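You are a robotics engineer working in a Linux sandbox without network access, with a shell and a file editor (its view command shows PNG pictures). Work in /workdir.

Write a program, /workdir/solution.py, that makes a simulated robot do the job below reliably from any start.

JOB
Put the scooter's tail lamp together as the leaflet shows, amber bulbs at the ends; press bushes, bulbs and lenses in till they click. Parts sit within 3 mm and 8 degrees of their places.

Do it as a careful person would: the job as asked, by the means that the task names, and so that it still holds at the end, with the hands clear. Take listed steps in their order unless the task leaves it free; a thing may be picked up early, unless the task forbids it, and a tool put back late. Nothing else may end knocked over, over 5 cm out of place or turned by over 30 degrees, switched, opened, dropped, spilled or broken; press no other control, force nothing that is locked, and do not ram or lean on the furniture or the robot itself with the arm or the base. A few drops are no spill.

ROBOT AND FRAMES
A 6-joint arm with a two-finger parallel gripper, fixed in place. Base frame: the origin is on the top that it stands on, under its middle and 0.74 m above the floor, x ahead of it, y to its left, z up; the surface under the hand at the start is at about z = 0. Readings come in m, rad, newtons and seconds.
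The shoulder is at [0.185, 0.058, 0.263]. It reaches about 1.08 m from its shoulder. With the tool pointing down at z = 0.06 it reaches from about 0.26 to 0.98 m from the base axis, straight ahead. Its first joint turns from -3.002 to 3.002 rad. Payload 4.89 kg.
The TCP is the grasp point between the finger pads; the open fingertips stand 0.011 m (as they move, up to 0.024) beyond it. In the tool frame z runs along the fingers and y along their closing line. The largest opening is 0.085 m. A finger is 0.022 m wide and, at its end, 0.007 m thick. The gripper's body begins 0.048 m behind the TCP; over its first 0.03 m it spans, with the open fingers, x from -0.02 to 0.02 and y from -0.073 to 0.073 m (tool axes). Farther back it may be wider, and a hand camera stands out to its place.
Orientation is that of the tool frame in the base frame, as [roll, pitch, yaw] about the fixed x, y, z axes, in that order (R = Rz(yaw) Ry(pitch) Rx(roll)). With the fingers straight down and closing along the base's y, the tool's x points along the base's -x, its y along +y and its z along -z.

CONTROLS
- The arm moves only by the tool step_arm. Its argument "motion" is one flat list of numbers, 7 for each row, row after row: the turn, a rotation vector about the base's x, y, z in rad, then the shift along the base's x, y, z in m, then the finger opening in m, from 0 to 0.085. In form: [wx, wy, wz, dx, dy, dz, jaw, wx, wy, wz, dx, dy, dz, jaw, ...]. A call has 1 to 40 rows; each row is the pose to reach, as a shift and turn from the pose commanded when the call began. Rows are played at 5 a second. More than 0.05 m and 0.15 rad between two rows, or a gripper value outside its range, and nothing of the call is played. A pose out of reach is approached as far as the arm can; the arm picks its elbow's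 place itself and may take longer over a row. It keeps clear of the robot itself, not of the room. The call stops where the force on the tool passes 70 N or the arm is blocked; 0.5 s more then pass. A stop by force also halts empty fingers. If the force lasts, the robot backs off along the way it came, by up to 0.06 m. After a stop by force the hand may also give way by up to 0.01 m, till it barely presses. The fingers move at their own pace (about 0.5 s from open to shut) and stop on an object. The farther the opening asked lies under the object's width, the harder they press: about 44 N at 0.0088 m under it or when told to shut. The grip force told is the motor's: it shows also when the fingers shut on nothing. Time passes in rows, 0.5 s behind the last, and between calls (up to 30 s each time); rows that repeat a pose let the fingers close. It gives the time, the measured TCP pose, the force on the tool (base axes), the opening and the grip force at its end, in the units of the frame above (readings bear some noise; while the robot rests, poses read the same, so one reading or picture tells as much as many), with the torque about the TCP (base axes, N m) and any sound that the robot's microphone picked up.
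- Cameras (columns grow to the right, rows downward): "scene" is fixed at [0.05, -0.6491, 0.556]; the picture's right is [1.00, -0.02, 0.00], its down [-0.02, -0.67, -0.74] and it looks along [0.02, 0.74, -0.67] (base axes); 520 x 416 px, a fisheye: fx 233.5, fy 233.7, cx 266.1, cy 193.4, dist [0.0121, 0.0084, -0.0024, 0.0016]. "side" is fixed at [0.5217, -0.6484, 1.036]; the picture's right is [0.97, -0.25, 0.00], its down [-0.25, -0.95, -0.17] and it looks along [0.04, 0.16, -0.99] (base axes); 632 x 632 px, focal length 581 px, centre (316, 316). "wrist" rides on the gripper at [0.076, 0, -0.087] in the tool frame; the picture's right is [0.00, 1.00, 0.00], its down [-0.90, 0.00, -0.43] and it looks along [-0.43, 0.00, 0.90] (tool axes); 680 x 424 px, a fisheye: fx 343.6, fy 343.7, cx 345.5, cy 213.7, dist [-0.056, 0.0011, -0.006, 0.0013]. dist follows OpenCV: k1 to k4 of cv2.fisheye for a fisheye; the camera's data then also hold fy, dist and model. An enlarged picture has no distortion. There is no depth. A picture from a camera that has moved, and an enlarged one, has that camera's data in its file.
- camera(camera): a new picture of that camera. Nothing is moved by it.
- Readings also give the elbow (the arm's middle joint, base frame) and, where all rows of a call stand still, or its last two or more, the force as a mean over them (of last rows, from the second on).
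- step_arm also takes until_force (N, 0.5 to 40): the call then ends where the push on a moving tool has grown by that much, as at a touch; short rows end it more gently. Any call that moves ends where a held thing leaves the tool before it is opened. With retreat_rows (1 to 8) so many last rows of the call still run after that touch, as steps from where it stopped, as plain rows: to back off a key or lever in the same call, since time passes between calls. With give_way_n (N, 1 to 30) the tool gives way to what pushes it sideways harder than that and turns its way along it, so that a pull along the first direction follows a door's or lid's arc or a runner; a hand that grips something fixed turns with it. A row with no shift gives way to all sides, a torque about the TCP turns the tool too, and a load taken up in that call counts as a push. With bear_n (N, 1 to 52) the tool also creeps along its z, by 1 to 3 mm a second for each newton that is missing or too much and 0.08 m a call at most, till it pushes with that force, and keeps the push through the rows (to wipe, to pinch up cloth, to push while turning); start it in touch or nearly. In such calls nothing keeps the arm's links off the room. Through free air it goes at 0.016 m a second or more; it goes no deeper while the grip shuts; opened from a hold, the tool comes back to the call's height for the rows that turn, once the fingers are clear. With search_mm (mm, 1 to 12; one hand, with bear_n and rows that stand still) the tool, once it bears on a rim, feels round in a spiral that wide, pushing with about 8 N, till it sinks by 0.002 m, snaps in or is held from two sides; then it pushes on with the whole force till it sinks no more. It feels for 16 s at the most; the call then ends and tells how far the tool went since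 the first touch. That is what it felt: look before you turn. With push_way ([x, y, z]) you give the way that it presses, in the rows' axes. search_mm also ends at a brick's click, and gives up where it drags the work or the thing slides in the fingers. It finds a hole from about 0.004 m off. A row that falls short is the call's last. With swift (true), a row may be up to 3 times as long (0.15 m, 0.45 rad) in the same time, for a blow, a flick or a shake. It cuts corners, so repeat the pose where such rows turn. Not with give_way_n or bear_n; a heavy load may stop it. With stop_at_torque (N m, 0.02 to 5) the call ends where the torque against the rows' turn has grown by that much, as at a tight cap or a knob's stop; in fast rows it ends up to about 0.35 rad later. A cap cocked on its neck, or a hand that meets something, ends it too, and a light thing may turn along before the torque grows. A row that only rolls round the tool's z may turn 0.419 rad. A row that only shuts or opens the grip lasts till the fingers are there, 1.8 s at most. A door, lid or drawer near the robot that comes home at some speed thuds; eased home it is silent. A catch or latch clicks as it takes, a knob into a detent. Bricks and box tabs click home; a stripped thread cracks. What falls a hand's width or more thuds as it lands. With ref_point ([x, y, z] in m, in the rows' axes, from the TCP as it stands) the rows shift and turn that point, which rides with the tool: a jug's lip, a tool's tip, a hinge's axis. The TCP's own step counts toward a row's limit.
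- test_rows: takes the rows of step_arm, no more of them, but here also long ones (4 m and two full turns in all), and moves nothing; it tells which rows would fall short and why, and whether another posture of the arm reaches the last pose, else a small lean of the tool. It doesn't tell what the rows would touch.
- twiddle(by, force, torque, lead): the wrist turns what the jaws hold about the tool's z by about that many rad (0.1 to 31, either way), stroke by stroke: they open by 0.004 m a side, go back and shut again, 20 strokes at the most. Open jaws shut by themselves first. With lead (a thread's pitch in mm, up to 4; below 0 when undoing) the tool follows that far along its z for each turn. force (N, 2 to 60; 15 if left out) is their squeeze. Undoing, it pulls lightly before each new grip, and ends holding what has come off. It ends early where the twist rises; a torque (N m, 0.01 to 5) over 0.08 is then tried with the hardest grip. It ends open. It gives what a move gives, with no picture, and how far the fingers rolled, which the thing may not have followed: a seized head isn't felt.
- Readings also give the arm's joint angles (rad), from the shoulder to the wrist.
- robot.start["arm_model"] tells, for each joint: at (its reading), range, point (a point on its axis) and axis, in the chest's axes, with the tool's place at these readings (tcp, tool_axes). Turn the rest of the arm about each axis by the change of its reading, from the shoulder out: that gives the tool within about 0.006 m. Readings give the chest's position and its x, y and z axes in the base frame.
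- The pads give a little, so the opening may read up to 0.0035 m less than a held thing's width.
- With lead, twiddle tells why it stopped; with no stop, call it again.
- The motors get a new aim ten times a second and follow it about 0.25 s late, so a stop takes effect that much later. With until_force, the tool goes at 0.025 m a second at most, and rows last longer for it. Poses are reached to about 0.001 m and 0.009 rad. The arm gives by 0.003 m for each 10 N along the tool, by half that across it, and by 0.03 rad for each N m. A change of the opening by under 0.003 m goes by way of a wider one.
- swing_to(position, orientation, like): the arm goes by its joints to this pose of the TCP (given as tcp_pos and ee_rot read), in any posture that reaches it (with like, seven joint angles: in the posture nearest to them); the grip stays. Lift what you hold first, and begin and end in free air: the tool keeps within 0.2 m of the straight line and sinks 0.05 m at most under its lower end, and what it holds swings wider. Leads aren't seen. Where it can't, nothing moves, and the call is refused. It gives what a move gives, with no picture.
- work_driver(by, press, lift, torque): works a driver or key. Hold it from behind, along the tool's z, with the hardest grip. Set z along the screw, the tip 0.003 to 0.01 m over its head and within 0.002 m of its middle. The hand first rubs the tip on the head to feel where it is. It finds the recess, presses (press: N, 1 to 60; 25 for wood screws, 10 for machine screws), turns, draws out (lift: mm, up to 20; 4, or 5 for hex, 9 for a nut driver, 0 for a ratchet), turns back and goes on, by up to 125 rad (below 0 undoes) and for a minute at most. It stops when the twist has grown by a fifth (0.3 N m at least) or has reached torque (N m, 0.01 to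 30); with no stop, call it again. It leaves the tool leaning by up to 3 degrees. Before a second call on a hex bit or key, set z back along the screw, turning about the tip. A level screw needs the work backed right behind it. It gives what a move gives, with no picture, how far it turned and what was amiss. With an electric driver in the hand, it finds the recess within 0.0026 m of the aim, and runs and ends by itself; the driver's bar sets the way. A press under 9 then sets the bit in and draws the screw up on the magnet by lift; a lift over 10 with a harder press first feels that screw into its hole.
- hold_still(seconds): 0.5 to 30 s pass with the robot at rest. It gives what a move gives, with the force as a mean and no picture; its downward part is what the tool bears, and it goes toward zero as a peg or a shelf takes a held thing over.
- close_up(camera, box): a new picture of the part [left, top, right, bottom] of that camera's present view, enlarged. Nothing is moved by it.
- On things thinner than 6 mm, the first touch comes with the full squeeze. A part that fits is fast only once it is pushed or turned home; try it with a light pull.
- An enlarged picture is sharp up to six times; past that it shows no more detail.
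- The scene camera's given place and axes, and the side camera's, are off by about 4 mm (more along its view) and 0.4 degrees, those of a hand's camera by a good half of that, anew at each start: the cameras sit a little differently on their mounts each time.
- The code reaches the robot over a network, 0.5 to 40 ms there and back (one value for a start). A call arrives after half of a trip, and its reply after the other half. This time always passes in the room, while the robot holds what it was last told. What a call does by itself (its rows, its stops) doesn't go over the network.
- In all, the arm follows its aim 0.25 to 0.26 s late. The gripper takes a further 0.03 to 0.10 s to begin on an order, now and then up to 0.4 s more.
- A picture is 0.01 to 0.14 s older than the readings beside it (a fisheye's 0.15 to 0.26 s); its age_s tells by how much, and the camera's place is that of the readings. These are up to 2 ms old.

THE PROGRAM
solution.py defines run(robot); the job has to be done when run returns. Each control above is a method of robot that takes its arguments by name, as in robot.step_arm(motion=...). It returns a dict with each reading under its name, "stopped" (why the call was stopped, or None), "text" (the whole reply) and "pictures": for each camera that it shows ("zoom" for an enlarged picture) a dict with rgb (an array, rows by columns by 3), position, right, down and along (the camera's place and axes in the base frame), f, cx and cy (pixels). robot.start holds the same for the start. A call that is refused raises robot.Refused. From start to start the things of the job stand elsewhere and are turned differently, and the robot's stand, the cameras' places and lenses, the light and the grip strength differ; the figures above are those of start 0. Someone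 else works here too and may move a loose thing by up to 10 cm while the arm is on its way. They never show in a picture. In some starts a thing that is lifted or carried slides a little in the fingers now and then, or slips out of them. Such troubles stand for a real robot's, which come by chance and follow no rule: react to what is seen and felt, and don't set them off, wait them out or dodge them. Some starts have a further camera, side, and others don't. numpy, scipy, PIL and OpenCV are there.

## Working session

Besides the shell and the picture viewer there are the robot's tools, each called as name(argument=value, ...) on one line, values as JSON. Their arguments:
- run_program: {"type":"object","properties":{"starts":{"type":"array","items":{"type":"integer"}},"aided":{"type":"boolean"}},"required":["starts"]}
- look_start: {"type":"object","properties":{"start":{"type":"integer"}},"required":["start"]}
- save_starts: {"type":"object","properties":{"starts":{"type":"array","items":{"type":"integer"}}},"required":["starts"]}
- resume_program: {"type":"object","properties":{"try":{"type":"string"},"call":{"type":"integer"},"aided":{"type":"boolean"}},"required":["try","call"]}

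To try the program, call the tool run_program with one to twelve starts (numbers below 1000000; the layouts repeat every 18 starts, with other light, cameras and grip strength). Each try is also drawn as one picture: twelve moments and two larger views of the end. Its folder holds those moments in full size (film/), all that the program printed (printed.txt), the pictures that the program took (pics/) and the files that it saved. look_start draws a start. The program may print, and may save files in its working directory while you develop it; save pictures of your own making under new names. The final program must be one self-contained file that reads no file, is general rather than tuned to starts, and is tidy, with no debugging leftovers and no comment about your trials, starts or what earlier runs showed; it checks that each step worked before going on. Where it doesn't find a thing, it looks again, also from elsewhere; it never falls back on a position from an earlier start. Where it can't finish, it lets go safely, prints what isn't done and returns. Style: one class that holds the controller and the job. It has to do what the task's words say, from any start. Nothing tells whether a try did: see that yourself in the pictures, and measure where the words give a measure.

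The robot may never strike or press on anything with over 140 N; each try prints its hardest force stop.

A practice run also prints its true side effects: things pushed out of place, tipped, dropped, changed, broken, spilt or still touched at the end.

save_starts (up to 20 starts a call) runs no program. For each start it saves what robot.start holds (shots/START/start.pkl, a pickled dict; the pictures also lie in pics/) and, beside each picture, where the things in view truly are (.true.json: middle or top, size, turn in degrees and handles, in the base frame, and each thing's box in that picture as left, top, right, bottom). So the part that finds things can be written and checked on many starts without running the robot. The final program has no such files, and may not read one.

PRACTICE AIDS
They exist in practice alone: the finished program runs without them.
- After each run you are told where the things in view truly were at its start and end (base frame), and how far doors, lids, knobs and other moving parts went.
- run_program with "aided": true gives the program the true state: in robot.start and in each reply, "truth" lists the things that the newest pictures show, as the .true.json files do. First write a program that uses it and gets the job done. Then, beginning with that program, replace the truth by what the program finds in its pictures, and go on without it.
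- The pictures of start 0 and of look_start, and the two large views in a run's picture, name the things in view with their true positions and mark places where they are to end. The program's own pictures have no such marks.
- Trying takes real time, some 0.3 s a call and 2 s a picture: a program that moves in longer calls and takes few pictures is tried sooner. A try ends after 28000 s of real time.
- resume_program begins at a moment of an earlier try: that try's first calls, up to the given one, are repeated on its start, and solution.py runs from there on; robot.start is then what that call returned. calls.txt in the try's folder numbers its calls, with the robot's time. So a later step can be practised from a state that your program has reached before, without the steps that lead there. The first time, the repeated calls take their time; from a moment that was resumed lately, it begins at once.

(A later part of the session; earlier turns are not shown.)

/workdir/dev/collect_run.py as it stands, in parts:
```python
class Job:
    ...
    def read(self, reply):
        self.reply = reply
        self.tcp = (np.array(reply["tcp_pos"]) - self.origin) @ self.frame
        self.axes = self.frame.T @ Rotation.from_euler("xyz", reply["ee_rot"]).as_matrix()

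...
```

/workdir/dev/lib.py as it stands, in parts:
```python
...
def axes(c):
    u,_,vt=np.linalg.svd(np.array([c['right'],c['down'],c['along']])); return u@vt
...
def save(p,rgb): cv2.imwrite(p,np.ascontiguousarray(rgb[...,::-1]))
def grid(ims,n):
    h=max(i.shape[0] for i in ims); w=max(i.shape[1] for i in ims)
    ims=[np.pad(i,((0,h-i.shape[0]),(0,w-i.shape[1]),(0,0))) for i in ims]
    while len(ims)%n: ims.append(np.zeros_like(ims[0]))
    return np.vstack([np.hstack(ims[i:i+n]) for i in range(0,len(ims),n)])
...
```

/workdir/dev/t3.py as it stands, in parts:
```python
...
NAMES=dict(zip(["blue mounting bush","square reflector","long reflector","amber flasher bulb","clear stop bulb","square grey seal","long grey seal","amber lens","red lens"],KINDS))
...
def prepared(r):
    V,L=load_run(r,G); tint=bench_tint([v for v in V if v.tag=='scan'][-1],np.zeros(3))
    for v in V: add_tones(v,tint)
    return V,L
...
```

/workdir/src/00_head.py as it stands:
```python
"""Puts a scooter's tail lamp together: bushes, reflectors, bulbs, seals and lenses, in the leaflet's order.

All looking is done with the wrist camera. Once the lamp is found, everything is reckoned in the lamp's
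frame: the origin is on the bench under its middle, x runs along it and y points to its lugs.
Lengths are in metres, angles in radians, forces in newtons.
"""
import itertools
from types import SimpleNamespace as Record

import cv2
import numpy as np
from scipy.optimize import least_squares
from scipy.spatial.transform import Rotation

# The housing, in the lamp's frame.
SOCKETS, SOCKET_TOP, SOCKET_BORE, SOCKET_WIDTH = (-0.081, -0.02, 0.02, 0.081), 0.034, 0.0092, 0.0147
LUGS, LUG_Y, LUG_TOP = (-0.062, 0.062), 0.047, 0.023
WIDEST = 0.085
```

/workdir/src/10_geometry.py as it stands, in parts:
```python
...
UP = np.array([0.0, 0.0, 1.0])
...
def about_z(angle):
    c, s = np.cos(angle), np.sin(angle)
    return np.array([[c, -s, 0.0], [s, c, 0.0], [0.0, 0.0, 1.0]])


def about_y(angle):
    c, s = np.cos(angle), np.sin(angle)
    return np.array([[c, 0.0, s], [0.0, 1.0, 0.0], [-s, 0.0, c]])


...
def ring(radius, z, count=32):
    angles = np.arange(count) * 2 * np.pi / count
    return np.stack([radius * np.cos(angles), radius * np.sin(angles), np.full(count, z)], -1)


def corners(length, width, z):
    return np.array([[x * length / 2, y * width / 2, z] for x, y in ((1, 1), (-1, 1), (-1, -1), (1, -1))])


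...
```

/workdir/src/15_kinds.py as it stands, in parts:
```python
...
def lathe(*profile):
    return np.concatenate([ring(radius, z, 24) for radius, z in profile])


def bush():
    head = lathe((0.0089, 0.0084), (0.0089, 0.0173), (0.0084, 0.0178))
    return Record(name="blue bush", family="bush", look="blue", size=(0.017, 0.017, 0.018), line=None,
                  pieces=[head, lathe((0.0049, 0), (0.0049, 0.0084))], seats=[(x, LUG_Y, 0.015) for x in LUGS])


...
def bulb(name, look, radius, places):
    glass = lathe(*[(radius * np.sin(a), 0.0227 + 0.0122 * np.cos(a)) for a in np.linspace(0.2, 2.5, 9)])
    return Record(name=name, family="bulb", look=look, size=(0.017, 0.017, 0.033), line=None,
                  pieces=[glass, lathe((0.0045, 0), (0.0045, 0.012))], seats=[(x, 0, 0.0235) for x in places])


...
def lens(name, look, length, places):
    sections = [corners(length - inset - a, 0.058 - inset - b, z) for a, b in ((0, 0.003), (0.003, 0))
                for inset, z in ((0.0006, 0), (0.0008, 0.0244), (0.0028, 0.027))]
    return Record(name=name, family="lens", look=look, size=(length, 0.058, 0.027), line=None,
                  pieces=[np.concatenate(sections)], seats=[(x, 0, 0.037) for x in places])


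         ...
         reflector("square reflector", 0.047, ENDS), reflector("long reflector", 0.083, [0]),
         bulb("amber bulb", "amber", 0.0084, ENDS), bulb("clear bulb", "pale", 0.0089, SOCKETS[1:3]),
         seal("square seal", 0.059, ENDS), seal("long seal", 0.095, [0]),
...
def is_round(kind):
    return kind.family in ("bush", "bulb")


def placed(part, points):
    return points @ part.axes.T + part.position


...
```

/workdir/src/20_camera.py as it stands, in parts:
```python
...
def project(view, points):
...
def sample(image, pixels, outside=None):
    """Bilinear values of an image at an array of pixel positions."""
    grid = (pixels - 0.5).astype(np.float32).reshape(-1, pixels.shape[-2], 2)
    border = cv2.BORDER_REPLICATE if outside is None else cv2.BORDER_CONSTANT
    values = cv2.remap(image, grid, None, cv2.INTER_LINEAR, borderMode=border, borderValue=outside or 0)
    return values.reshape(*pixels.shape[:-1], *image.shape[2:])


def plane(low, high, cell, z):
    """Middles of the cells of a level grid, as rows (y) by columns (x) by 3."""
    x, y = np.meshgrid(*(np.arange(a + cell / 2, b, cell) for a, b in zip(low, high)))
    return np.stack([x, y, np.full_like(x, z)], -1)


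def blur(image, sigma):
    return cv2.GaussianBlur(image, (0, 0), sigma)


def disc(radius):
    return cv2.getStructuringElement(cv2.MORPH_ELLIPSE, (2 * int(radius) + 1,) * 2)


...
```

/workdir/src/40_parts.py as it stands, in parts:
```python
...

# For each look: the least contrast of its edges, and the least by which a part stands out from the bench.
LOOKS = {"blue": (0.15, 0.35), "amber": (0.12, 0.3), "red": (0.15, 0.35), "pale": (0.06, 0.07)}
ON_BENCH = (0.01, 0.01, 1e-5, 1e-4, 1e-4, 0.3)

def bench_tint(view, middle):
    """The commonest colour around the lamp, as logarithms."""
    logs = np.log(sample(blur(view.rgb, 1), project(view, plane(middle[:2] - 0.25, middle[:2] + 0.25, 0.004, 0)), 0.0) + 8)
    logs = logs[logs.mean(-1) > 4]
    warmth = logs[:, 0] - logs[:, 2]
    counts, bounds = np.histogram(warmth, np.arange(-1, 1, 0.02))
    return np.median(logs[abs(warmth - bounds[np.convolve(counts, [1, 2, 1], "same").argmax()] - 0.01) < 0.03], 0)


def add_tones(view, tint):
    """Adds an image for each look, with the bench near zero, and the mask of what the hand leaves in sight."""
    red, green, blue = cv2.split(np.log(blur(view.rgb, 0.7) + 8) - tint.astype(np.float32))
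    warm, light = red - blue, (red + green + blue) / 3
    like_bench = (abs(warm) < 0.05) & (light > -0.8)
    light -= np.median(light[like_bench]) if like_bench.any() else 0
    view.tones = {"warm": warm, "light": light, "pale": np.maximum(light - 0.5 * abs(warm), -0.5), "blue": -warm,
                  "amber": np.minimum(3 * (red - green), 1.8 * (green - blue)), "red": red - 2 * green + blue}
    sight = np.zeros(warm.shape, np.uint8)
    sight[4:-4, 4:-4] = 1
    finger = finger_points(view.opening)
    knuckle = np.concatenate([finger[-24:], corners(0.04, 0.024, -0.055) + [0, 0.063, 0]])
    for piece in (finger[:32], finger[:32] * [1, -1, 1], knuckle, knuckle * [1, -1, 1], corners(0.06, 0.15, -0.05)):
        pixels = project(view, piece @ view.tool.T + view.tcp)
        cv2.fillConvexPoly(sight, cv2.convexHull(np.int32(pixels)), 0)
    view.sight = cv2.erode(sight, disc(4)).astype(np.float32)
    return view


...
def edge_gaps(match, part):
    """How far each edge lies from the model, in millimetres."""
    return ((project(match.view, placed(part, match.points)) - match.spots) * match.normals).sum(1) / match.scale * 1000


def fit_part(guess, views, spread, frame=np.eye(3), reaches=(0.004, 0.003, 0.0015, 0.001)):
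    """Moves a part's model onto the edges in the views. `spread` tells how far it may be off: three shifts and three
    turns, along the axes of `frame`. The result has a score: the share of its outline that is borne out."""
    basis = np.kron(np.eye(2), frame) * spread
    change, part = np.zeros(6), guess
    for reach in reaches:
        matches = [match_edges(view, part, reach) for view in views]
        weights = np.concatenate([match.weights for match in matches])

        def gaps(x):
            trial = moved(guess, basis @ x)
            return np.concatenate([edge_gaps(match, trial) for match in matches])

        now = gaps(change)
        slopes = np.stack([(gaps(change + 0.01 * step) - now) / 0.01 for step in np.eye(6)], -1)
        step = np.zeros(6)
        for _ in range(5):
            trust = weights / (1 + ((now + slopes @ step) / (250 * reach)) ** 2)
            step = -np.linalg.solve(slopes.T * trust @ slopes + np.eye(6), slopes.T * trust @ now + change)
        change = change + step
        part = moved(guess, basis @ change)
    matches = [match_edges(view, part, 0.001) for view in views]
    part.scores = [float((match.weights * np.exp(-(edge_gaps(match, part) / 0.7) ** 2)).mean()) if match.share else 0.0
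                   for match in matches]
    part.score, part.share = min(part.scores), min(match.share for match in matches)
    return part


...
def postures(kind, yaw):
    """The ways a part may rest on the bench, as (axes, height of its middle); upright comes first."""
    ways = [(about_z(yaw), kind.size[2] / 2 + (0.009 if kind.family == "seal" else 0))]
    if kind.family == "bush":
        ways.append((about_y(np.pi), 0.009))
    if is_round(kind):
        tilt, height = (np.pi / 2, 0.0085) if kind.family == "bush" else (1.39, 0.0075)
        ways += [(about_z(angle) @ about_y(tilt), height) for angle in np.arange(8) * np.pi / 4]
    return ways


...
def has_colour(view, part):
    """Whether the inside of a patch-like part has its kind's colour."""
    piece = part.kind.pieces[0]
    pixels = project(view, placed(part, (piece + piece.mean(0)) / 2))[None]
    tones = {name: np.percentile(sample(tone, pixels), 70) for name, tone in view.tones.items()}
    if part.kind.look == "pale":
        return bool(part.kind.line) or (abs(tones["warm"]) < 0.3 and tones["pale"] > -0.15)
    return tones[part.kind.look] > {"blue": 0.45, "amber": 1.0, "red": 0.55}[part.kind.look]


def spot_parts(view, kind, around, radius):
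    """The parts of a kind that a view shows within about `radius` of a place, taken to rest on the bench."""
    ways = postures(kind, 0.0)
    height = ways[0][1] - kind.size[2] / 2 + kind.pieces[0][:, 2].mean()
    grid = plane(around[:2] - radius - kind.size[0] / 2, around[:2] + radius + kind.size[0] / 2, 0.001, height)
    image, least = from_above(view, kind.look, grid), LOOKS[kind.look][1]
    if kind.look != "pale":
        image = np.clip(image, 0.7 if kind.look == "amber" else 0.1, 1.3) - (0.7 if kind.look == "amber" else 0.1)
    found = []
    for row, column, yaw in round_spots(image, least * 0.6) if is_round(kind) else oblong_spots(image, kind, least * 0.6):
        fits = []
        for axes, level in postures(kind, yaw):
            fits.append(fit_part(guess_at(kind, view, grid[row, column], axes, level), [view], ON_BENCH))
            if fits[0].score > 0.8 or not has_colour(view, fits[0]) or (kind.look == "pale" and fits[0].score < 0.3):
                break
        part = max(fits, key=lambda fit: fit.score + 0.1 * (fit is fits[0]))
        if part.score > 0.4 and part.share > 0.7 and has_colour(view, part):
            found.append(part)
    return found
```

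View /workdir/tmp/a.png

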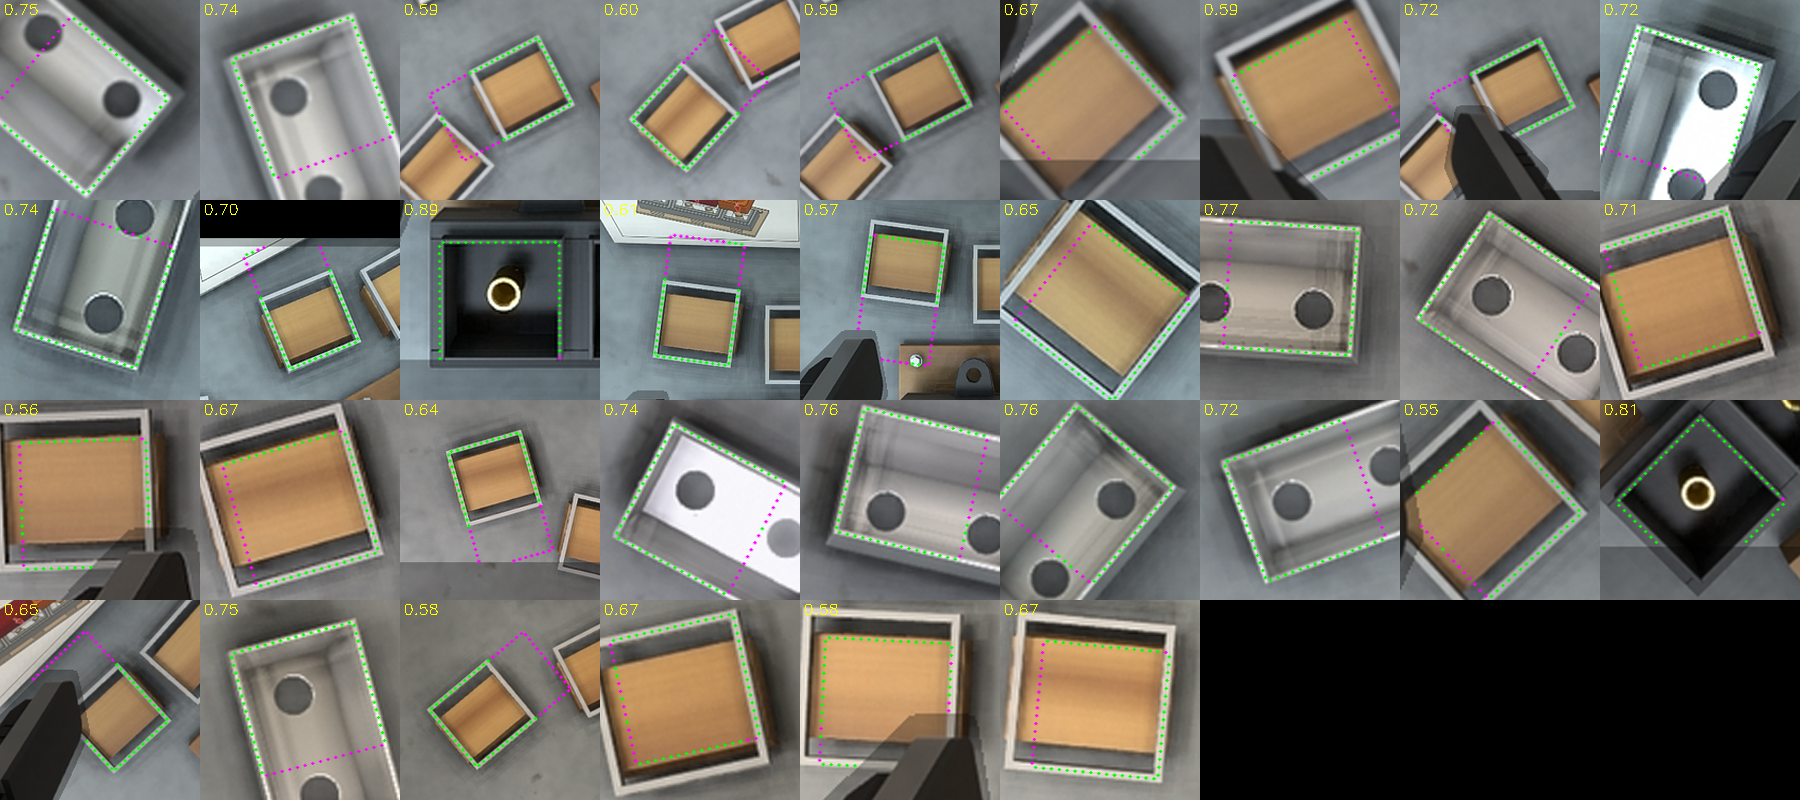

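```bash
cd /workdir; python3 - <<'E'
s=open('src/40_parts.py').read()
a=s.index('def bench_tint'); b=s.index('    sight = np.zeros(warm')
s=s[:a]+'''def bench_tint(view, middle):
    """The commonest colour around the lamp."""
    colours = sample(blur(view.rgb, 1), project(view, plane(middle[:2] - 0.25, middle[:2] + 0.25, 0.004, 0)), 0.0)
    colours = colours[colours.mean(-1) > 45] + 8
    warmth = np.log(colours[:, 0] / colours[:, 2])
    counts, bounds = np.histogram(warmth, np.arange(-1, 1, 0.02))
    return np.median(colours[abs(warmth - bounds[np.convolve(counts, [1, 2, 1], "same").argmax()] - 0.01) < 0.03], 0)


def add_tones(view, tint):
    """Adds an image for each look, with the bench near zero, and the mask of what the hand leaves in sight."""
    balanced = (blur(view.rgb, 0.7) + 8) / tint
    grey = balanced.mean(-1)
    red, green, blue = cv2.split(balanced / grey[..., None])
    warm, light = red - blue, np.log(grey)
    like_bench = (abs(warm) < 0.05) & (light > -0.8)
    light -= np.median(light[like_bench]) if like_bench.any() else 0
    view.tones = {"warm": warm, "light": light, "pale": np.maximum(light - 0.5 * abs(warm), -0.5), "blue": -warm,
                  "amber": np.minimum(2.1 * (red - green), 2.6 * (green - blue)), "red": red - 2 * green + blue}
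'''+s[b:]
s=s.replace('(edge_gaps(match, part) / 0.7) ** 2','(edge_gaps(match, part) / (0.5 + 700 / match.scale)) ** 2')
s=s.replace('''        image = np.clip(image, 0.7 if kind.look == "amber" else 0.1, 1.3) - (0.7 if kind.look == "amber" else 0.1)''','''        image = np.clip(image - LOOKS[kind.look][2] + 0.3, 0, 0.7)''')
s=s.replace('''# For each look: the least contrast of its edges, and the least by which a part stands out from the bench.
LOOKS = {"blue": (0.15, 0.35), "amber": (0.12, 0.3), "red": (0.15, 0.35), "pale": (0.06, 0.07)}''','''# For each look: the contrast of a fair edge, the least by which a part stands out, and its least tone.
LOOKS = {"blue": (0.15, 0.2, 0.4), "amber": (0.12, 0.15, 0.9), "red": (0.15, 0.2, 0.55), "pale": (0.06, 0.04, -0.15)}''')
s=s.replace('least * 0.6','least').replace('''{"blue": 0.45, "amber": 1.0, "red": 0.55}[part.kind.look]''','LOOKS[part.kind.look][2]').replace('tones["pale"] > -0.15','tones["pale"] > LOOKS["pale"][2]')
open('src/40_parts.py','w').write(s)
E
sed -i "s/^X0=.*/X0={'bush':[8.9,8.4,17.8,.5],'amber bulb':[8.6,22.7,12.2],'clear bulb':[8.9,22.7,12.2],'seal':[2.8,3.3,1.5],'reflector':[1.3,24,.8],'lens':[0,.4,24.4,2.8]}/" dev/t4.py; python3 dev/t4.py; python3 dev/t5.py | grep -v false
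```

```text
seal [2.8 3.3 1.5] 0.979 0.95 0.68
seal [2.78 3.34 1.52] 0.981 0.95 0.68
bush [ 8.9  8.4 17.8  0.5] 0.946 0.88 0.72
bush [ 9.02  8.95 17.57  0.54] 0.961 0.87 0.72
lens [ 0.   0.4 24.4  2.8] 0.861 0.59 0.74
lens [ 0.63  0.59 24.07  2.85] 0.908 0.81 0.68
amber bulb [ 8.6 22.7 12.2] 0.929 0.82 0.66
amber bulb [ 8.42 23.4  12.96] 0.946 0.86 0.57
clear bulb [ 8.9 22.7 12.2] 0.98 0.9 0.68
clear bulb [ 8.84 23.66 12.39] 0.981 0.89 0.64
reflector [ 1.3 24.   0.8] 0.977 0.94 0.61
reflector [ 1.45 24.35  0.79] 0.979 0.95 0.58
runs/013_start23 7.3s
    amber flasher bulb [-0.03 -0.1 ] [(0.55, 5.8, 1.0), (0.55, 3.0, 1.0)]
    red lens [ 0.19 -0.02] [(0.63, 0.5, 1.0)]
    amber flasher bulb [ 0.02 -0.11] [(0.68, 4.0, 1.0), (0.67, 6.5, 1.0), (0.55, 5.5, 1.0)]
    blue mounting bush [0.14 0.  ] [(0.79, 1.1, -0.0), (0.78, 2.3, -0.0)]
runs/013_start45 7.8s
runs/014_start18 7.8s
    amber flasher bulb [ 0.02 -0.12] [(0.58, 4.3, 1.0)]
runs/014_start20 8.1s
    amber flasher bulb [ 0.04 -0.08] [(0.7, 8.7, 1.0), (0.66, 7.5, 0.2), (0.63, 3.7, 1.0)]
    amber flasher bulb [ 0.09 -0.08] [(0.78, 5.7, 1.0), (0.74, 4.7, 1.0), (0.62, 5.4, 1.0)]
runs/014_start22 7.0s
    amber lens [ 0.15 -0.09] [(0.73, 0.3, 1.0), (0.72, 0.4, 1.0)]
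    amber flasher bulb [-0.01 -0.08] [(0.6, 2.4, 1.0), (0.56, 5.4, 1.0)]
runs/014_start24 6.1s
```

```bash
cd /workdir; python3 - <<'E'
s=open('src/15_kinds.py').read()
s=s.replace('lathe((0.0089, 0.0084), (0.0089, 0.0173), (0.0084, 0.0178))','lathe((0.009, 0.0086), (0.009, 0.0172), (0.0085, 0.0177))').replace('(0.0049, 0.0084)','(0.0049, 0.0086)')
s=s.replace('0.0227 + 0.0122 *','0.0232 + 0.0124 *').replace('"amber", 0.0084','"amber", 0.0085').replace('(0.0008, 0.0244)','(0.0006, 0.0242)')
open('src/15_kinds.py','w').write(s)
s=open('src/40_parts.py').read()
s=s.replace('''    if kind.family == "bush":
        ways.append((about_y(np.pi), 0.009))
''','''    ways += {"bush": [(about_y(np.pi), 0.009)], "bulb": [(np.eye(3), 0.0235)]}.get(kind.family, [])
''').replace('''The ways a part may rest on the bench, as''','''The ways a part may rest on the bench or in its holder, as''')
open('src/40_parts.py','w').write(s)
E
cat > src/50_bench.py <<'E'
# ---------------------------------------------------------------- the bench and what stands on it

CELL, EXTENT = 0.002, 0.66
GRID = plane((-EXTENT, -EXTENT), (EXTENT, EXTENT), CELL, 0.0).astype(np.float32)
LEVELS = np.array([0.004, 0.007, 0.013, 0.018, 0.024, 0.028, 0.034, 0.041, 0.045, 0.057, 0.065, 0.08, 0.1, 0.125, 0.15,
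                   0.18, 0.215, 0.25, 9.0])
WOOD_TOP, UNKNOWN_TOP, LEAFLET_TOP, LEAFLET_RISE = 0.018, 0.057, 0.25, 1.5


def cells_of(points):
    return (points[..., :2] + EXTENT) / CELL


def shaped(mask, operation, radius):
    return cv2.morphologyEx(mask.astype(np.uint8), operation, disc(radius / CELL)) > 0


def big_patches(mask, area):
    _, labels, stats, _ = cv2.connectedComponentsWithStats(mask.astype(np.uint8), connectivity=4)
    return mask & (stats[:, cv2.CC_STAT_AREA] * CELL ** 2 > area)[labels]


def block_of(points):
    """The heights of a convex thing whose top is level."""
    heights = np.zeros(GRID.shape[:2], np.float32)
    hull = cv2.convexHull(np.int32(np.round((cells_of(points) - 0.5) * 16)))
    return cv2.fillConvexPoly(heights, hull, float(points[:, 2].max()), shift=4)


def body_of(part):
    """Points that enclose a part."""
    length, width, height = part.kind.size
    if is_round(part.kind):
        return placed(part, np.concatenate(part.kind.pieces).clip(None, height))
    return placed(part, np.concatenate([corners(length, width, 0), corners(length, width, height)]))


HOUSING = np.maximum.reduce([block_of(corners(0.244, 0.102, 0.006) + [0, 0.011, 0]), block_of(corners(0.23, 0.066, 0.034)),
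                             block_of(corners(0.214, 0.052, 0.04))]
                            + [block_of(ring(0.014, LUG_TOP) + [x, LUG_Y, 0]) for x in LUGS])


def bench_signs(view):
    """What a view shows at each cell: anything at all, plainly the bench, nearly the bench, paper or wall, wood."""
    pixels = project(view, GRID)
    shown = (sample(view.sight, pixels, 0.0) > 0.5) & ((GRID - view.position) @ view.axes[2] > 0.05)
    warm, light = (sample(view.tones[name], pixels, 0.0) for name in ("warm", "light"))
    wood = (warm > 0.35) & (sample(view.tones["amber"], pixels, 0.0) < 0.9) & (sample(view.tones["red"], pixels, 0.0) < 0.4)
    return shown & np.array([shown, (abs(blur(warm, 1)) < 0.055) & (light > -0.8) & (light < 0.45),
                             (abs(warm) < 0.3) & (light > -1.0) & (light < 0.45),
                             (warm > 0.04) & (warm < 0.25) & (light > 0.1), wood])


def chart(signs, parts):
    """Heights of what stands on the bench apart from the parts. Beyond its edges there may be walls."""
    shown, bench, nearly, paper, wood = signs
    known = np.maximum.reduce([HOUSING] + [block_of(body_of(part)) for part in parts]) > 0
    top = big_patches(shaped(bench > 0, cv2.MORPH_OPEN, 0.006), 0.01)
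    inside = block_of(np.concatenate([GRID[top][::7], corners(0.25, 0.13, 0)]) + UP) > 0
    wood = shaped((nearly == 0) & (wood > 0.4 * shown), cv2.MORPH_CLOSE, 0.007) & ~shaped(HOUSING > 0, cv2.MORPH_DILATE, 0.008)
    wood = shaped(wood, cv2.MORPH_OPEN, 0.004)
    near = shaped(known | wood, cv2.MORPH_DILATE, 0.014)
    other = shaped((nearly == 0) & ~near, cv2.MORPH_OPEN, 0.004)
    leaflets = big_patches((paper > 0) & ~top & inside & ~shaped(known | wood, cv2.MORPH_DILATE, 0.006), 0.004)
    leaflets = shaped(leaflets, cv2.MORPH_CLOSE, 0.03) | ((shown == 0) & inside)
    depth = np.cumsum(leaflets, 0)
    depth -= np.maximum.accumulate(np.where(leaflets, 0, depth), 0)
    ramp = np.minimum(depth * CELL * LEAFLET_RISE + 0.004 * leaflets, LEAFLET_TOP)
    heights = np.maximum.reduce([HOUSING, wood * WOOD_TOP, (other & ~leaflets) * UNKNOWN_TOP, ramp, ~inside * LEVELS[-1]])
    return Record(heights=heights.astype(np.float32), wood=wood, off_bench=leaflets | ~inside)


def distance_layers(heights):
    """For each level, how far every cell is from the nearest thing that rises over the level below."""
    return [cv2.distanceTransform((heights <= below + 1e-4).astype(np.uint8), cv2.DIST_L2, 5) * CELL - CELL / 2
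            for below in np.r_[0, LEVELS[:-1]]]


def clearance(layers, balls):
    """The gaps between balls (x, y, z, radius) and the bench with all on it."""
    cells = cells_of(balls).reshape(-1, balls.shape[-2], 2)
    z = balls[..., 2]
    gaps = z
    for level, layer in zip(LEVELS, layers):
        aside = np.maximum(sample(layer, cells).reshape(z.shape), 0)
        gaps = np.minimum(gaps, np.where(aside > 0, np.hypot(aside, np.maximum(z - level, 0)), np.maximum(z - level, -0.02)))
    return gaps - balls[..., 3]


E
cat > dev/t6.py <<'E'
import sys; sys.path.insert(0,'dev')
from t3 import *
exec(open('src/50_bench.py').read())
def show(c,parts):
    h=np.maximum.reduce([c.heights]+[block_of(body_of(p)) for p in parts])
    im=cv2.applyColorMap((np.sqrt(h.clip(0,.27)/.27)*255).astype(np.uint8),cv2.COLORMAP_TURBO)[...,::-1].copy(); im[h>1]=90
    return im[::-1][100:560,20:540]
if __name__=='__main__':
  I=[]
  for r in sorted(glob.glob('runs/01[3-5]_*')):
    V,L=prepared(r); T={}
    for v in V:
        for t in v.truth:
            if t['name'] in NAMES: T[tuple(t['centre'])]=t
    parts=[Record(kind=NAMES[t['name']],position=t['p']-UP*NAMES[t['name']].size[2]/2,axes=about_z(t['a'])) for t in T.values()]
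    signs=np.zeros((5,*GRID.shape[:2]),np.uint8); t0=time.time()
    for i,v in enumerate(V):
        if v.tag.startswith('near'): break
        if v.tag=='cal' and V[i-1].tag=='cal' and V[i-2].tag=='scan': I.append(show(chart(signs,[]),[]))
        signs+=bench_signs(v)
    t1=time.time(); c=chart(signs,parts); t2=time.time(); ly=distance_layers(c.heights); print(r,t1-t0,t2-t1,time.time()-t2)
    I.append(show(c,parts))
  save('tmp/a.png',grid([cv2.resize(i,None,fx=.9,fy=.9,interpolation=cv2.INTER_AREA) for i in I],4))
E
python3 dev/t6.py
```

```text
runs/013_start23 0.4879117012023926 0.03732919692993164 0.02430415153503418
runs/013_start45 0.3999173641204834 0.026308536529541016 0.024033069610595703
runs/014_start18 0.42101478576660156 0.03100442886352539 0.02352428436279297
runs/014_start20 0.4523801803588867 0.029300451278686523 0.02629828453063965
runs/014_start22 0.4510951042175293 0.027354717254638672 0.0247189998626709
runs/014_start24 0.442716121673584 0.028024911880493164 0.024221420288085938
```

View /workdir/tmp/a.png

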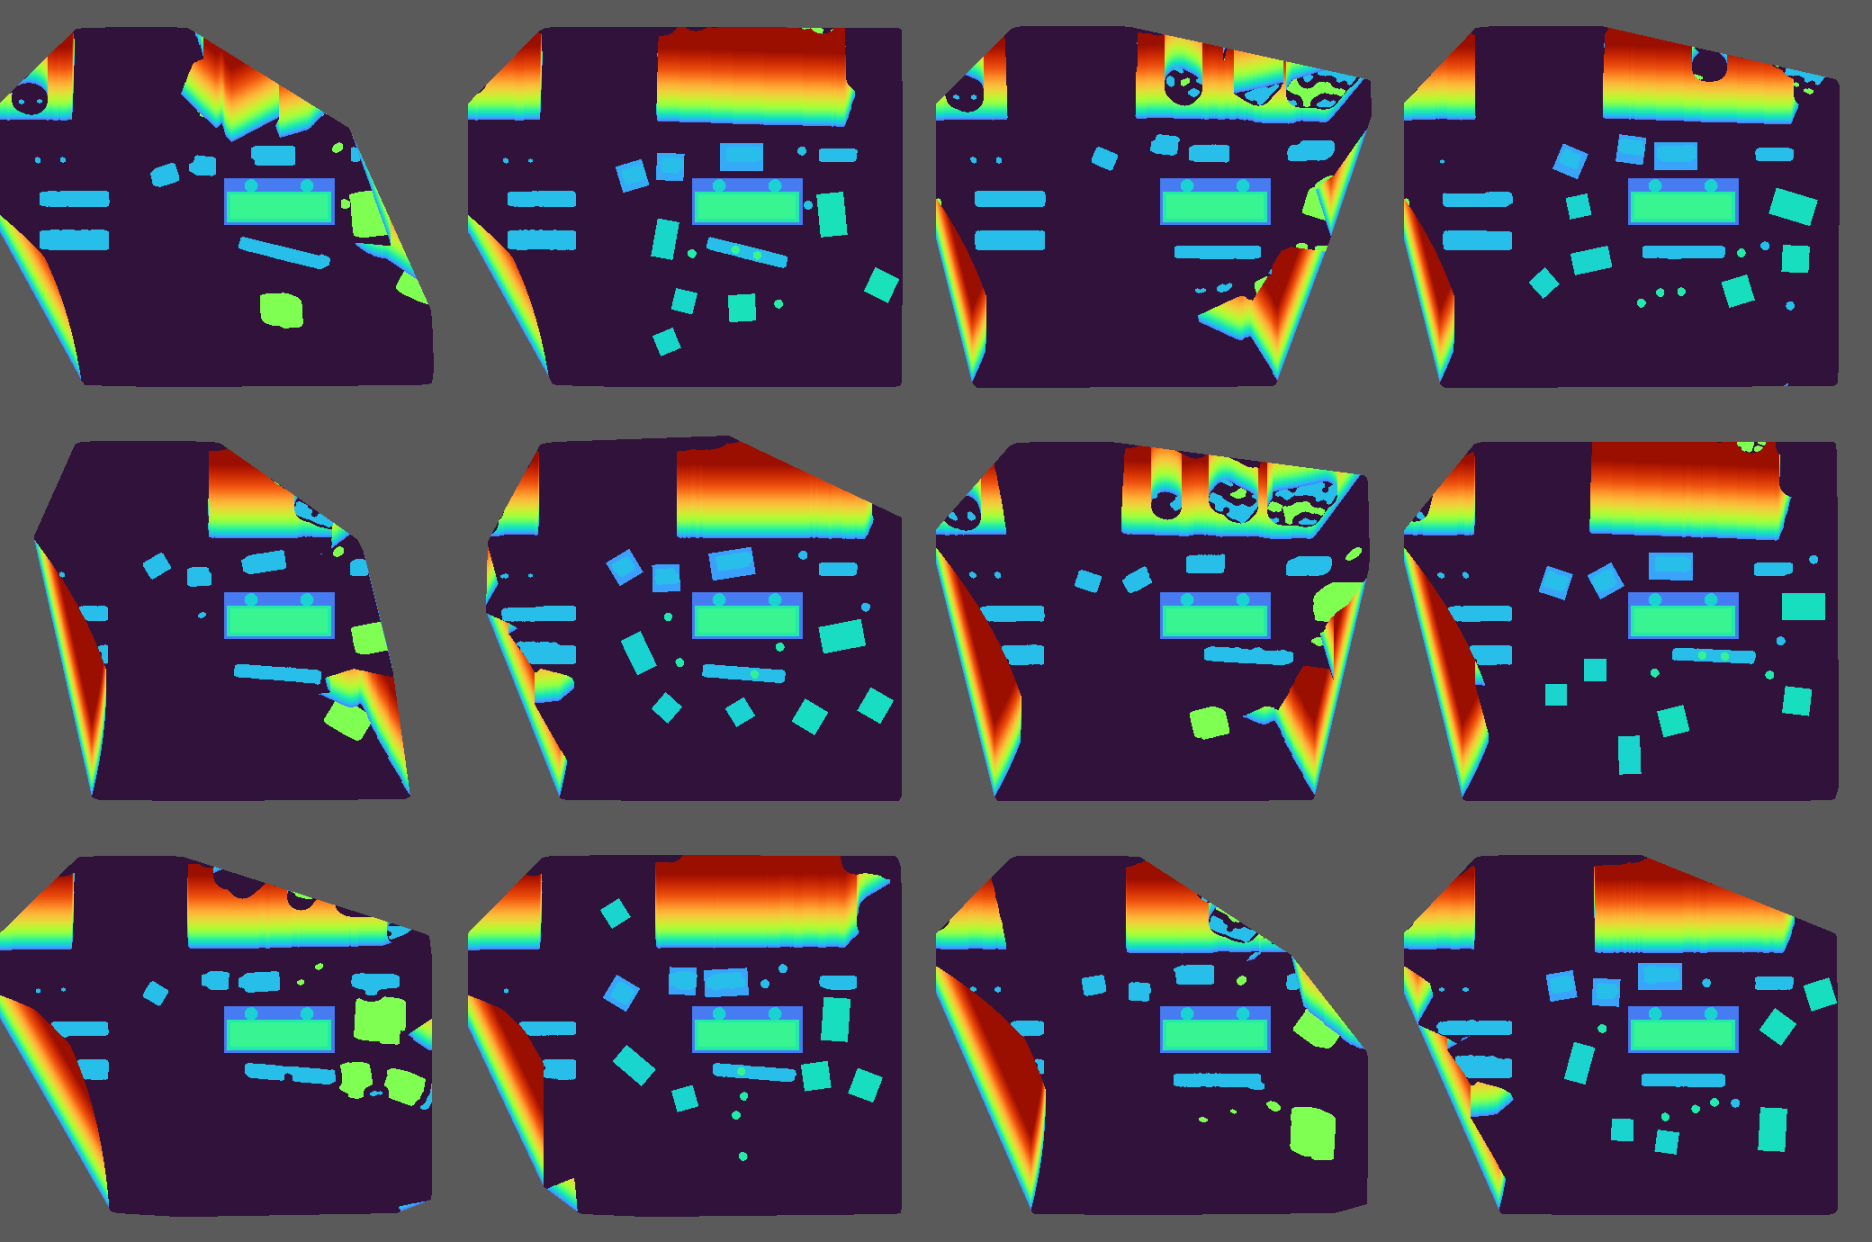

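```bash
cd /workdir; sed -n 1,200p dev/proto4.py | cut -c1-220 | head -120; grep -h -i -E "snap|pop|first touch" runs/01[0-2]*/printed.txt | cut -c1-260 | head -30
```

```text
import numpy as np, time
from scipy.spatial.transform import Rotation as Rot
def down(yaw, lean=0.0, side=0.0):
    # yaw: direction in which the camera looks; lean>0 tips the fingers that way
    R=np.array([[-1,0,0],[0,1,0],[0,0,-1.]])
    return Rot.from_euler('z',yaw).as_matrix()@Rot.from_euler('y',-lean).as_matrix()@Rot.from_euler('x',side).as_matrix()@R
class A:
    def __init__(s,robot):
        s.r=robot; s.take(robot.start); s.jaw=0.085; s.cp=s.p.copy(); s.cR=s.R.copy()
    def take(s,r):
        s.last=r; s.p=np.array(r['tcp_pos']); s.R=Rot.from_euler('xyz',r['ee_rot']).as_matrix(); return r
    def go(s,p=None,R=None,jaw=None,step=0.045,rstep=0.14,hold=0,**k):
        p=s.cp if p is None else np.array(p,float); R=s.cR if R is None else R
        if jaw is not None: s.jaw=jaw
        w=Rot.from_matrix(R@s.cR.T).as_rotvec(); d=p-s.cp; s.cp=p.copy(); s.cR=R.copy()
        n=max(1,int(np.ceil(max(np.linalg.norm(d)/step,np.linalg.norm(w)/rstep))))
        rows=[[*(w*i/n),*(d*i/n),s.jaw] for i in range(1,n+1)]
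        rows+=[rows[-1]]*hold
        t=time.time()
        r=s.take(s.r.step_arm(motion=[float(x) for row in rows for x in row],**k))
        print('go',np.round(p,4),'err',np.round((s.p-p)*1e3,1),np.round(Rot.from_matrix(s.R@R.T).as_rotvec(),3),'F',r['wrist_force'],'op',r['opening'],r['grip_force'],r['stopped'],'t',r['clock'],round(time.time()-t,2),li
        return r
    def lookat(s,P,yaw,pitch,dist):
        # camera axis through P, pitch = angle of the camera axis from straight down
        R=down(yaw,pitch-0.4443); al=R@np.array([-0.43,0,0.903]); c=np.array(P)-al*dist
        s.go(c-R@np.array([0.076,0,-0.087]),R,hold=2)
    def zoom(s,P,half):
        c=s.p+s.R@np.array([0.076,0,-0.087]); q=np.array([[0,1,0],[-.903,0,-.43],[-.43,0,.903]])@s.R.T@(np.array(P)-c)
        r=np.hypot(q[0],q[1])+1e-9; t=np.arctan2(r,q[2]); u=345.5+343.6*t*q[0]/r; v=213.7+343.6*t*q[1]/r
        t=time.time()
        r=s.r.close_up(camera='wrist',box=[u-half,v-half,u+half,v+half])
        print('zoom',round(time.time()-t,2),r['pictures']['zoom']['f'],r.get('tcp_pos'),r.get('ee_rot'))
        return r
def tip(w): return 0.011+np.sqrt(.0575**2-(w/2-.0057)**2)-.044
HC=np.array([0.6492,-0.2981]); HY=-0.7842
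def hp(x,y): return HC+np.array([np.cos(HY)*x-np.sin(HY)*y,np.sin(HY)*x+np.cos(HY)*y])
SKIP=('clock','tcp_pos','ee_rot','joint angles','elbow','joints allow','chest')
class B(A):
    def say(s,tag):
        r=s.last; print('  >',tag,r['clock'],np.round((s.p-[*s.aim,0])*1e3,1),' | '.join(l for l in r['text'].split('\n') if not l.startswith(SKIP)))
    def mv(s,p=None,R=None,jaw=None,step=.045,hold=0,**k):
        p=s.p if p is None else np.array(p,float); R=s.R if R is None else R
        if jaw is not None: s.jaw=jaw
        w=Rot.from_matrix(R@s.R.T).as_rotvec(); d=p-s.p
        n=max(1,int(np.ceil(max(np.linalg.norm(d)/step,np.linalg.norm(w)/.14))))
        rows=[[*(w*i/n),*(d*i/n),s.jaw] for i in range(1,n+1)]; rows+=[rows[-1]]*hold
        return s.take(s.r.step_arm(motion=[float(x) for row in rows for x in row],**k))
    def fine(s,p,R):
        for i in range(4):
            if i and np.linalg.norm((s.p-p)[:2])<.0007: break
            s.mv(p,R,hold=1)
    def snap(s): s.r.close_up(camera='wrist',box=[205,124,485,404])
    def pick(s,xy,yaw,w,ztip,sq):
        R=down(yaw); s.aim=xy; z=ztip+tip(w)
        s.mv([*s.p[:2],.12]); s.mv([*xy,.12],R,jaw=min(.085,w+.016)); s.fine(np.r_[xy,z+.012],R); s.mv([*xy,z],R,hold=1); s.say('at'); z0=s.p[2]
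        s.mv(jaw=w-sq,hold=3); s.say('grip'); z0=s.p[2]; o=s.R.T@(np.r_[xy,0]-s.p*[1,1,0]); s.off=np.array([o[0],0,0]); s.mv(s.p+[0,0,.02],step=.01); s.mv([*xy,.12]); s.say('lifted'); s.snap(); return z0
    def over(s,xy,yaw,z):
        R=down(yaw); s.aim=xy; s.mv([*xy,.12],R); s.fine(np.r_[xy,z],R); s.say('over'); s.snap()
    def leave(s,w):
        s.mv(jaw=w+.008,hold=3); s.say('open'); s.mv(s.p+[0,0,.02],step=.01); s.mv(s.p+[0,0,.04],hold=1,jaw=.085); s.snap()
    def press(s,z,F,search=None):
        s.mv([*s.aim,z],step=.002,until_force=4); s.say('touch')
        k=dict(search_mm=search) if search else {}
        s.mv(hold=7,bear_n=F,**k); s.say('bear')
D=np.radians

def probe(a,tag,xy,yaw,z0,ztop,zlow,offs):
    R=down(yaw); c=xy-(R@a.off)[:2]; a.over(c,yaw,z0+ztop); out=[]
    e=np.array([np.cos(HY),np.sin(HY)]); n=np.array([-e[1],e[0]])
    for ox,oy in offs:
        q=c+(ox*e+oy*n)*1e-3
        a.mv([*q,z0+ztop],R,hold=1); p1=a.p.copy()
        r=a.mv([*a.p[:2],z0+zlow],step=.0015,until_force=3)
        d=(a.p[:2]-c)*1e3; d1=(p1[:2]-c)*1e3
        out.append('(%.1f,%.1f>%.1f,%.1f) z%.1f%s%s'%(d1@e,d1@n,d@e,d@n,(a.p[2]-z0)*1e3,'T' if r['stopped'] else '',r.get('heard','')))
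        a.mv([*a.p[:2],z0+ztop],step=.005)
    print('PROBE',tag,'  '.join(out)); a.fine(np.r_[c,z0+ztop],R)
def steps(a,tag,z0,dz,n,fmax=25):
    out=[]
    for i in range(n):
        r=a.take(a.r.step_arm(motion=[0,0,0,0,0,dz,a.jaw]*3)); F=r.get('mean force',r['wrist_force'])
        out.append('z%.1f F%.1f,%.1f,%.1f %s'%((a.p[2]-z0)*1e3,*F,r.get('heard','')))
        if abs(F[2])>fmax: break
    print('STEPS',tag,' | '.join(out))
OF=[(x,0) for x in(-3,-2,-1,0,1,2,3)]+[(0,x) for x in(-3,-2,-1,1,2,3)]

def run(robot):
    a=B(robot); e=np.array([np.cos(HY),np.sin(HY),0])
    a.aim=HC
    a.mv([0.6,-0.45,0.2],down(HY,0.3),jaw=0.003)
    R=down(HY,0.6)
    a.mv([*hp(.27,-.2),.12],R); a.mv([*hp(.28,-.2),.08],R); a.mv([*hp(.37,-.2),.08],R,step=.004,until_force=3); a.say('wall')
    print('tip x',(a.p+a.R[:,2]*.0244-[*HC,0])@e, a.last['joint angles'])
    a.mv(a.p-.06*e)
    for F in (4,):
        R=down(HY,0.5); P=np.r_[[0.855,-0.485],.027]
        a.mv(P-R[:,2]*.0244+[0,0,.05],R); a.mv(P-R[:,2]*.0244+[0,0,.012],R)
        a.mv(a.p-[0,0,.02],step=.002,until_force=3); a.say('touch')
        a.mv(a.p-.07*e,step=.004,bear_n=F,push_way=[0,0,-1]); a.say('drag')
        a.mv(a.p+[0,0,.06]); print([t for t in robot.camera(camera='wrist')['truth'] if 'red' in t['name']])
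STEPS bush in z21.1 F0.5,0.4,0.1  | z21.0 F1.1,0.5,0.0  | z19.4 F-0.8,0.3,-0.4  | z18.3 F-0.2,0.3,0.2  | z17.1 F-2.5,0.8,-0.1  | z16.3 F-1.1,2.0,0.6  | z16.1 F-1.4,3.3,2.3  | z16.1 F-0.8,1.2,2.8  | z15.0 F-1.6,2.1,3.1 snap | z14.9 F-1.8,4.5,7.8  | z14.8 F-3.1,
STEPS bush out z14.6 F-4.4,5.5,15.1  | z14.6 F-4.3,5.6,15.5  | z14.6 F-2.9,2.1,9.8  | z14.6 F-2.4,1.8,7.3  | z14.6 F-0.7,0.9,3.2  | z14.6 F0.4,0.2,0.2  | z14.6 F0.6,-2.9,-2.4  | z14.6 F0.7,-0.5,-2.8  | z14.6 F4.5,-1.1,-6.1  | z14.6 F1.5,-1.3,-8.1  | z19.8 F0.7
STEPS bush in z21.6 F0.7,0.9,1.5  | z19.5 F1.9,1.3,0.8  | z18.4 F0.7,0.9,-0.0  | z16.7 F0.2,0.1,0.0  | z16.0 F0.4,2.6,0.5  | z16.1 F3.0,1.0,0.0  | z15.7 F0.7,0.2,1.8  | z14.5 F4.6,0.1,2.1 snap | z14.5 F3.0,2.6,4.9  | z14.5 F1.5,4.0,9.8  | z14.5 F0.9,4.2,12.4  
  > search 202.3 [ 0.   0.1 61.6] wrist_force: [-0.6, -1.0, 0.1] | mean force: [-0.3, 0.19, 4.54] | wrist_torque: [0.01, 0.01, 0.03] | opening: 0.0468 | grip_force: 28.8 | the tool went since the first touch: [0.0006, -0.0001, -0.0133] | stopped in row 8: it s
STEPS bulb in z30.7 F0.4,0.2,-0.1  | z28.9 F0.1,-0.2,0.1  | z28.2 F0.0,-0.1,-0.2  | z28.2 F0.1,-0.1,-0.3  | z27.1 F-0.3,-0.1,0.0  | z25.4 F1.2,0.1,0.2  | z24.8 F2.7,1.4,0.8  | z24.8 F2.6,1.6,0.7  | z23.7 F1.3,3.7,2.3 snap | z23.7 F2.4,3.7,4.7  | z23.7 F-0.8,4.
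STEPS bulb out z23.6 F-3.1,5.1,14.9  | z23.6 F0.4,4.8,11.9  | z23.6 F0.6,4.8,11.8  | z23.6 F0.9,2.1,8.9  | z23.6 F1.9,3.9,7.1  | z23.6 F2.4,3.9,4.5  | z23.6 F3.0,3.5,2.2  | z23.6 F4.1,2.4,-0.4  | z23.6 F4.4,-0.5,-3.1  | z25.5 F2.1,-0.1,-0.0 pop | z26.4 F1.4,2.
STEPS bulb in z31.1 F0.2,-0.5,-0.3  | z29.5 F-0.1,0.1,-0.5  | z28.6 F-0.1,-0.1,-0.1  | z27.8 F1.0,-0.4,-0.2  | z26.5 F1.0,-0.4,-0.1  | z25.9 F2.7,-0.4,0.4  | z25.1 F3.1,-0.2,0.4  | z24.5 F2.9,0.2,1.3  | z23.5 F5.0,0.4,1.2 snap | z23.5 F5.5,0.5,3.4  | z23.5 F2.
  > open 325.4 [ 0.1 -0.5 66.6] wrist_force: [0.6, -0.1, 0.0] | mean force: [0.12, -0.14, 0.49] | wrist_torque: [-0.01, -0.01, 0.01] | opening: 0.0245 | grip_force: 0.0 | heard: pop
  > search 404.0 [-1.7 -0.9 53.6] wrist_force: [-0.9, -1.7, 0.3] | mean force: [-0.05, 0.83, 7.29] | wrist_torque: [0.37, -0.15, -0.17] | opening: 0.0559 | grip_force: 6.8 | the tool went since the first touch: [-0.0021, -0.0013, -0.0001] | stopped in row 8: i
  > top 335.2 [ 0.3  0.8 80.5] wrist_force: [0.2, 0.4, 1.6] | wrist_torque: [0.03, -0.03, 0.02] | opening: 0.0009 | grip_force: 0.0 | heard: snap | stopped in row 9: the force on the tool changed by as much as was asked; the commanded pose now lies on the row'
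  > search 421.4 [-0.3 -0.3 53.3] wrist_force: [-0.1, 0.7, 1.7] | mean force: [-0.43, -0.34, 6.68] | wrist_torque: [0.02, -0.01, 0.02] | opening: 0.0592 | grip_force: 20.0 | the tool went since the first touch: [-0.0004, -0.0009, 0.0] | stopped in row 8: it sa
STEPS lens in z43.3 F0.0,-0.0,-0.3  | z41.7 F-0.0,-0.2,-0.0  | z40.5 F-0.2,-0.3,0.2  | z40.5 F0.1,-0.1,-0.1  | z39.7 F1.2,2.5,0.2  | z38.1 F0.2,2.5,2.3  | z37.1 F-0.5,3.5,3.4 snap | z37.1 F-1.1,5.0,5.7  | z37.1 F-1.7,2.3,7.6  | z37.1 F-2.1,5.8,10.7  | z37.1 F0
STEPS lens out z37.1 F-0.4,6.4,14.7  | z37.1 F-2.9,6.8,13.3  | z37.1 F-2.2,6.0,11.1  | z37.1 F-1.9,5.2,8.3  | z37.1 F-1.0,4.7,5.5  | z37.1 F-0.7,4.9,5.8  | z37.1 F-0.0,1.3,0.7  | z37.1 F0.3,0.4,0.0  | z37.1 F0.5,-0.6,-2.8  | z37.1 F0.5,-0.6,-6.3  | z37.1 F0.5,
  > search 539.9 [ 0.1  0.  66.5] wrist_force: [-0.1, -0.1, -0.3] | mean force: [-1.2, 0.37, 4.23] | wrist_torque: [-0.01, 0.02, 0.01] | opening: 0.0581 | grip_force: 37.3 | the tool went since the first touch: [-0.0002, -0.0001, -0.0008] | heard: snap | stopp
  > pulled 544.7 [ 0.   0.1 78.1] wrist_force: [-0.3, 0.7, 0.3] | wrist_torque: [-0.01, -0.03, 0.01] | opening: 0.0581 | grip_force: 37.2 | heard: pop
  > search 547.8 [ 0.1 -0.1 66.9] wrist_force: [-0.9, 0.5, 0.5] | mean force: [-2.02, 1.03, 5.3] | wrist_torque: [0.0, 0.01, 0.0] | opening: 0.0581 | grip_force: 37.1 | the tool went since the first touch: [-0.0006, 0.0001, -0.0008] | heard: snap | stopped in 
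  > pulled 552.6 [ 0.  -0.3 78.7] wrist_force: [-0.2, 0.4, -0.2] | wrist_torque: [-0.03, 0.01, 0.01] | opening: 0.0579 | grip_force: 37.0 | heard: pop
  > search 557.4 [ 0.1  0.  67. ] wrist_force: [1.0, 3.3, 1.3] | mean force: [-2.9, 0.29, 3.74] | wrist_torque: [0.27, -0.2, -0.04] | opening: 0.0579 | grip_force: 37.3 | the tool went since the first touch: [-0.0007, -0.0002, -0.0008] | heard: snap | stopped 
  > pulled 563.0 [-0.6 -0.4 79. ] wrist_force: [0.6, -0.4, 0.0] | wrist_torque: [-0.02, 0.01, -0.01] | opening: 0.0578 | grip_force: 37.6 | heard: pop
  > search 565.3 [ 0.1  0.1 66.9] wrist_force: [-0.7, 0.7, 0.4] | mean force: [-0.35, 1.08, 4.55] | wrist_torque: [0.04, -0.04, 0.0] | opening: 0.0578 | grip_force: 37.2 | the tool went since the first touch: [0.0004, 0.0002, -0.0007] | heard: snap | stopped i
```

```bash
cd /workdir; grep -h -o -E "stopped in row.*" runs/0*/printed.txt | sed 's/row [0-9]*/row N/' | cut -c1-330 | sort | uniq -c | sort -rn | head -20; grep -h -E "  > (grip|search)" runs/01[0-1]*/printed.txt | cut -c1-250 | sed 's/wrist_force.*opening/opening/' | head -24; grep -h -i "fall short" runs/0*/printed.txt | cut -c1-400 | head -5
```

```text
     17 stopped in row N: the force on the tool changed by as much as was asked; the commanded pose now lies on the row's line, as far along as the tool got
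     11 stopped in row N: it sank and bears again, or is held from two sides; the commanded pose is now the measured one
      3 stopped in row N: the held thing left the tool; the commanded pose is now the measured one
      1 stopped in row N: the force on the tool passed its limit at 78 N (the readings are from after the stop); the commanded pose is now the measured one
  > grip 12.2 [ 0.9  0.4 33. ] opening: 0.0178 | grip_force: 37.4
  > grip 133.1 [-1.4  0.3 40.9] opening: 0.0468 | grip_force: 29.3
  > search 202.3 [ 0.   0.1 61.6] opening: 0.0468 | grip_force: 28.8 | the tool went since the first touch: [0.0006, -0.0001, -0.0133] | stopped in r
  > grip 212.2 [ 0.4  0.6 42.4] opening: 0.0163 | grip_force: 22.7
  > grip 334.7 [-1.1 -0.9 27.3] opening: 0.0551 | grip_force: 0.1 | stopped in row 3: the held thing left the tool; the commanded pose is now the mea
  > search 404.0 [-1.7 -0.9 53.6] opening: 0.0559 | grip_force: 6.8 | the tool went since the first touch: [-0.0021, -0.0013, -0.0001] | stopped i
  > grip 415.7 [ 0.5 -1.2 36.6] opening: 0.0537 | grip_force: 5.2
  > grip 358.1 [ 0.7 -0.4 25.6] opening: 0.0592 | grip_force: 20.1
  > search 421.4 [-0.3 -0.3 53.3] opening: 0.0592 | grip_force: 20.0 | the tool went since the first touch: [-0.0004, -0.0009, 0.0] | stopped in ro
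  > grip 436.3 [-0.3  1.5 29.3] opening: 0.0581 | grip_force: 37.3
  > search 539.9 [ 0.1  0.  66.5] opening: 0.0581 | grip_force: 37.3 | the tool went since the first touch: [-0.0002, -0.0001, -0.0008] | heard: sn
  > search 547.8 [ 0.1 -0.1 66.9] opening: 0.0581 | grip_force: 37.1 | the tool went since the first touch: [-0.0006, 0.0001, -0.0008] | heard: snap | s
  > search 557.4 [ 0.1  0.  67. ] opening: 0.0579 | grip_force: 37.3 | the tool went since the first touch: [-0.0007, -0.0002, -0.0008] | heard: snap 
  > search 565.3 [ 0.1  0.1 66.9] opening: 0.0578 | grip_force: 37.2 | the tool went since the first touch: [0.0004, 0.0002, -0.0007] | heard: snap |
{'stopped': None, 'text': 'would fall short: row 1 (row 1: joint 3 at its end (1 is at the shoulder); short by 0.042 m and 0.0 rad; no clear posture reaches the last pose from here; it does with the tool turned by [0.105, -0.506, 0.0] rad about the base axes)', 'would fall short': 'row 1 (row 1: joint 3 at its end (1 is at the shoulder); short by 0.042 m and 0.0 rad; no clear posture reaches the l
```

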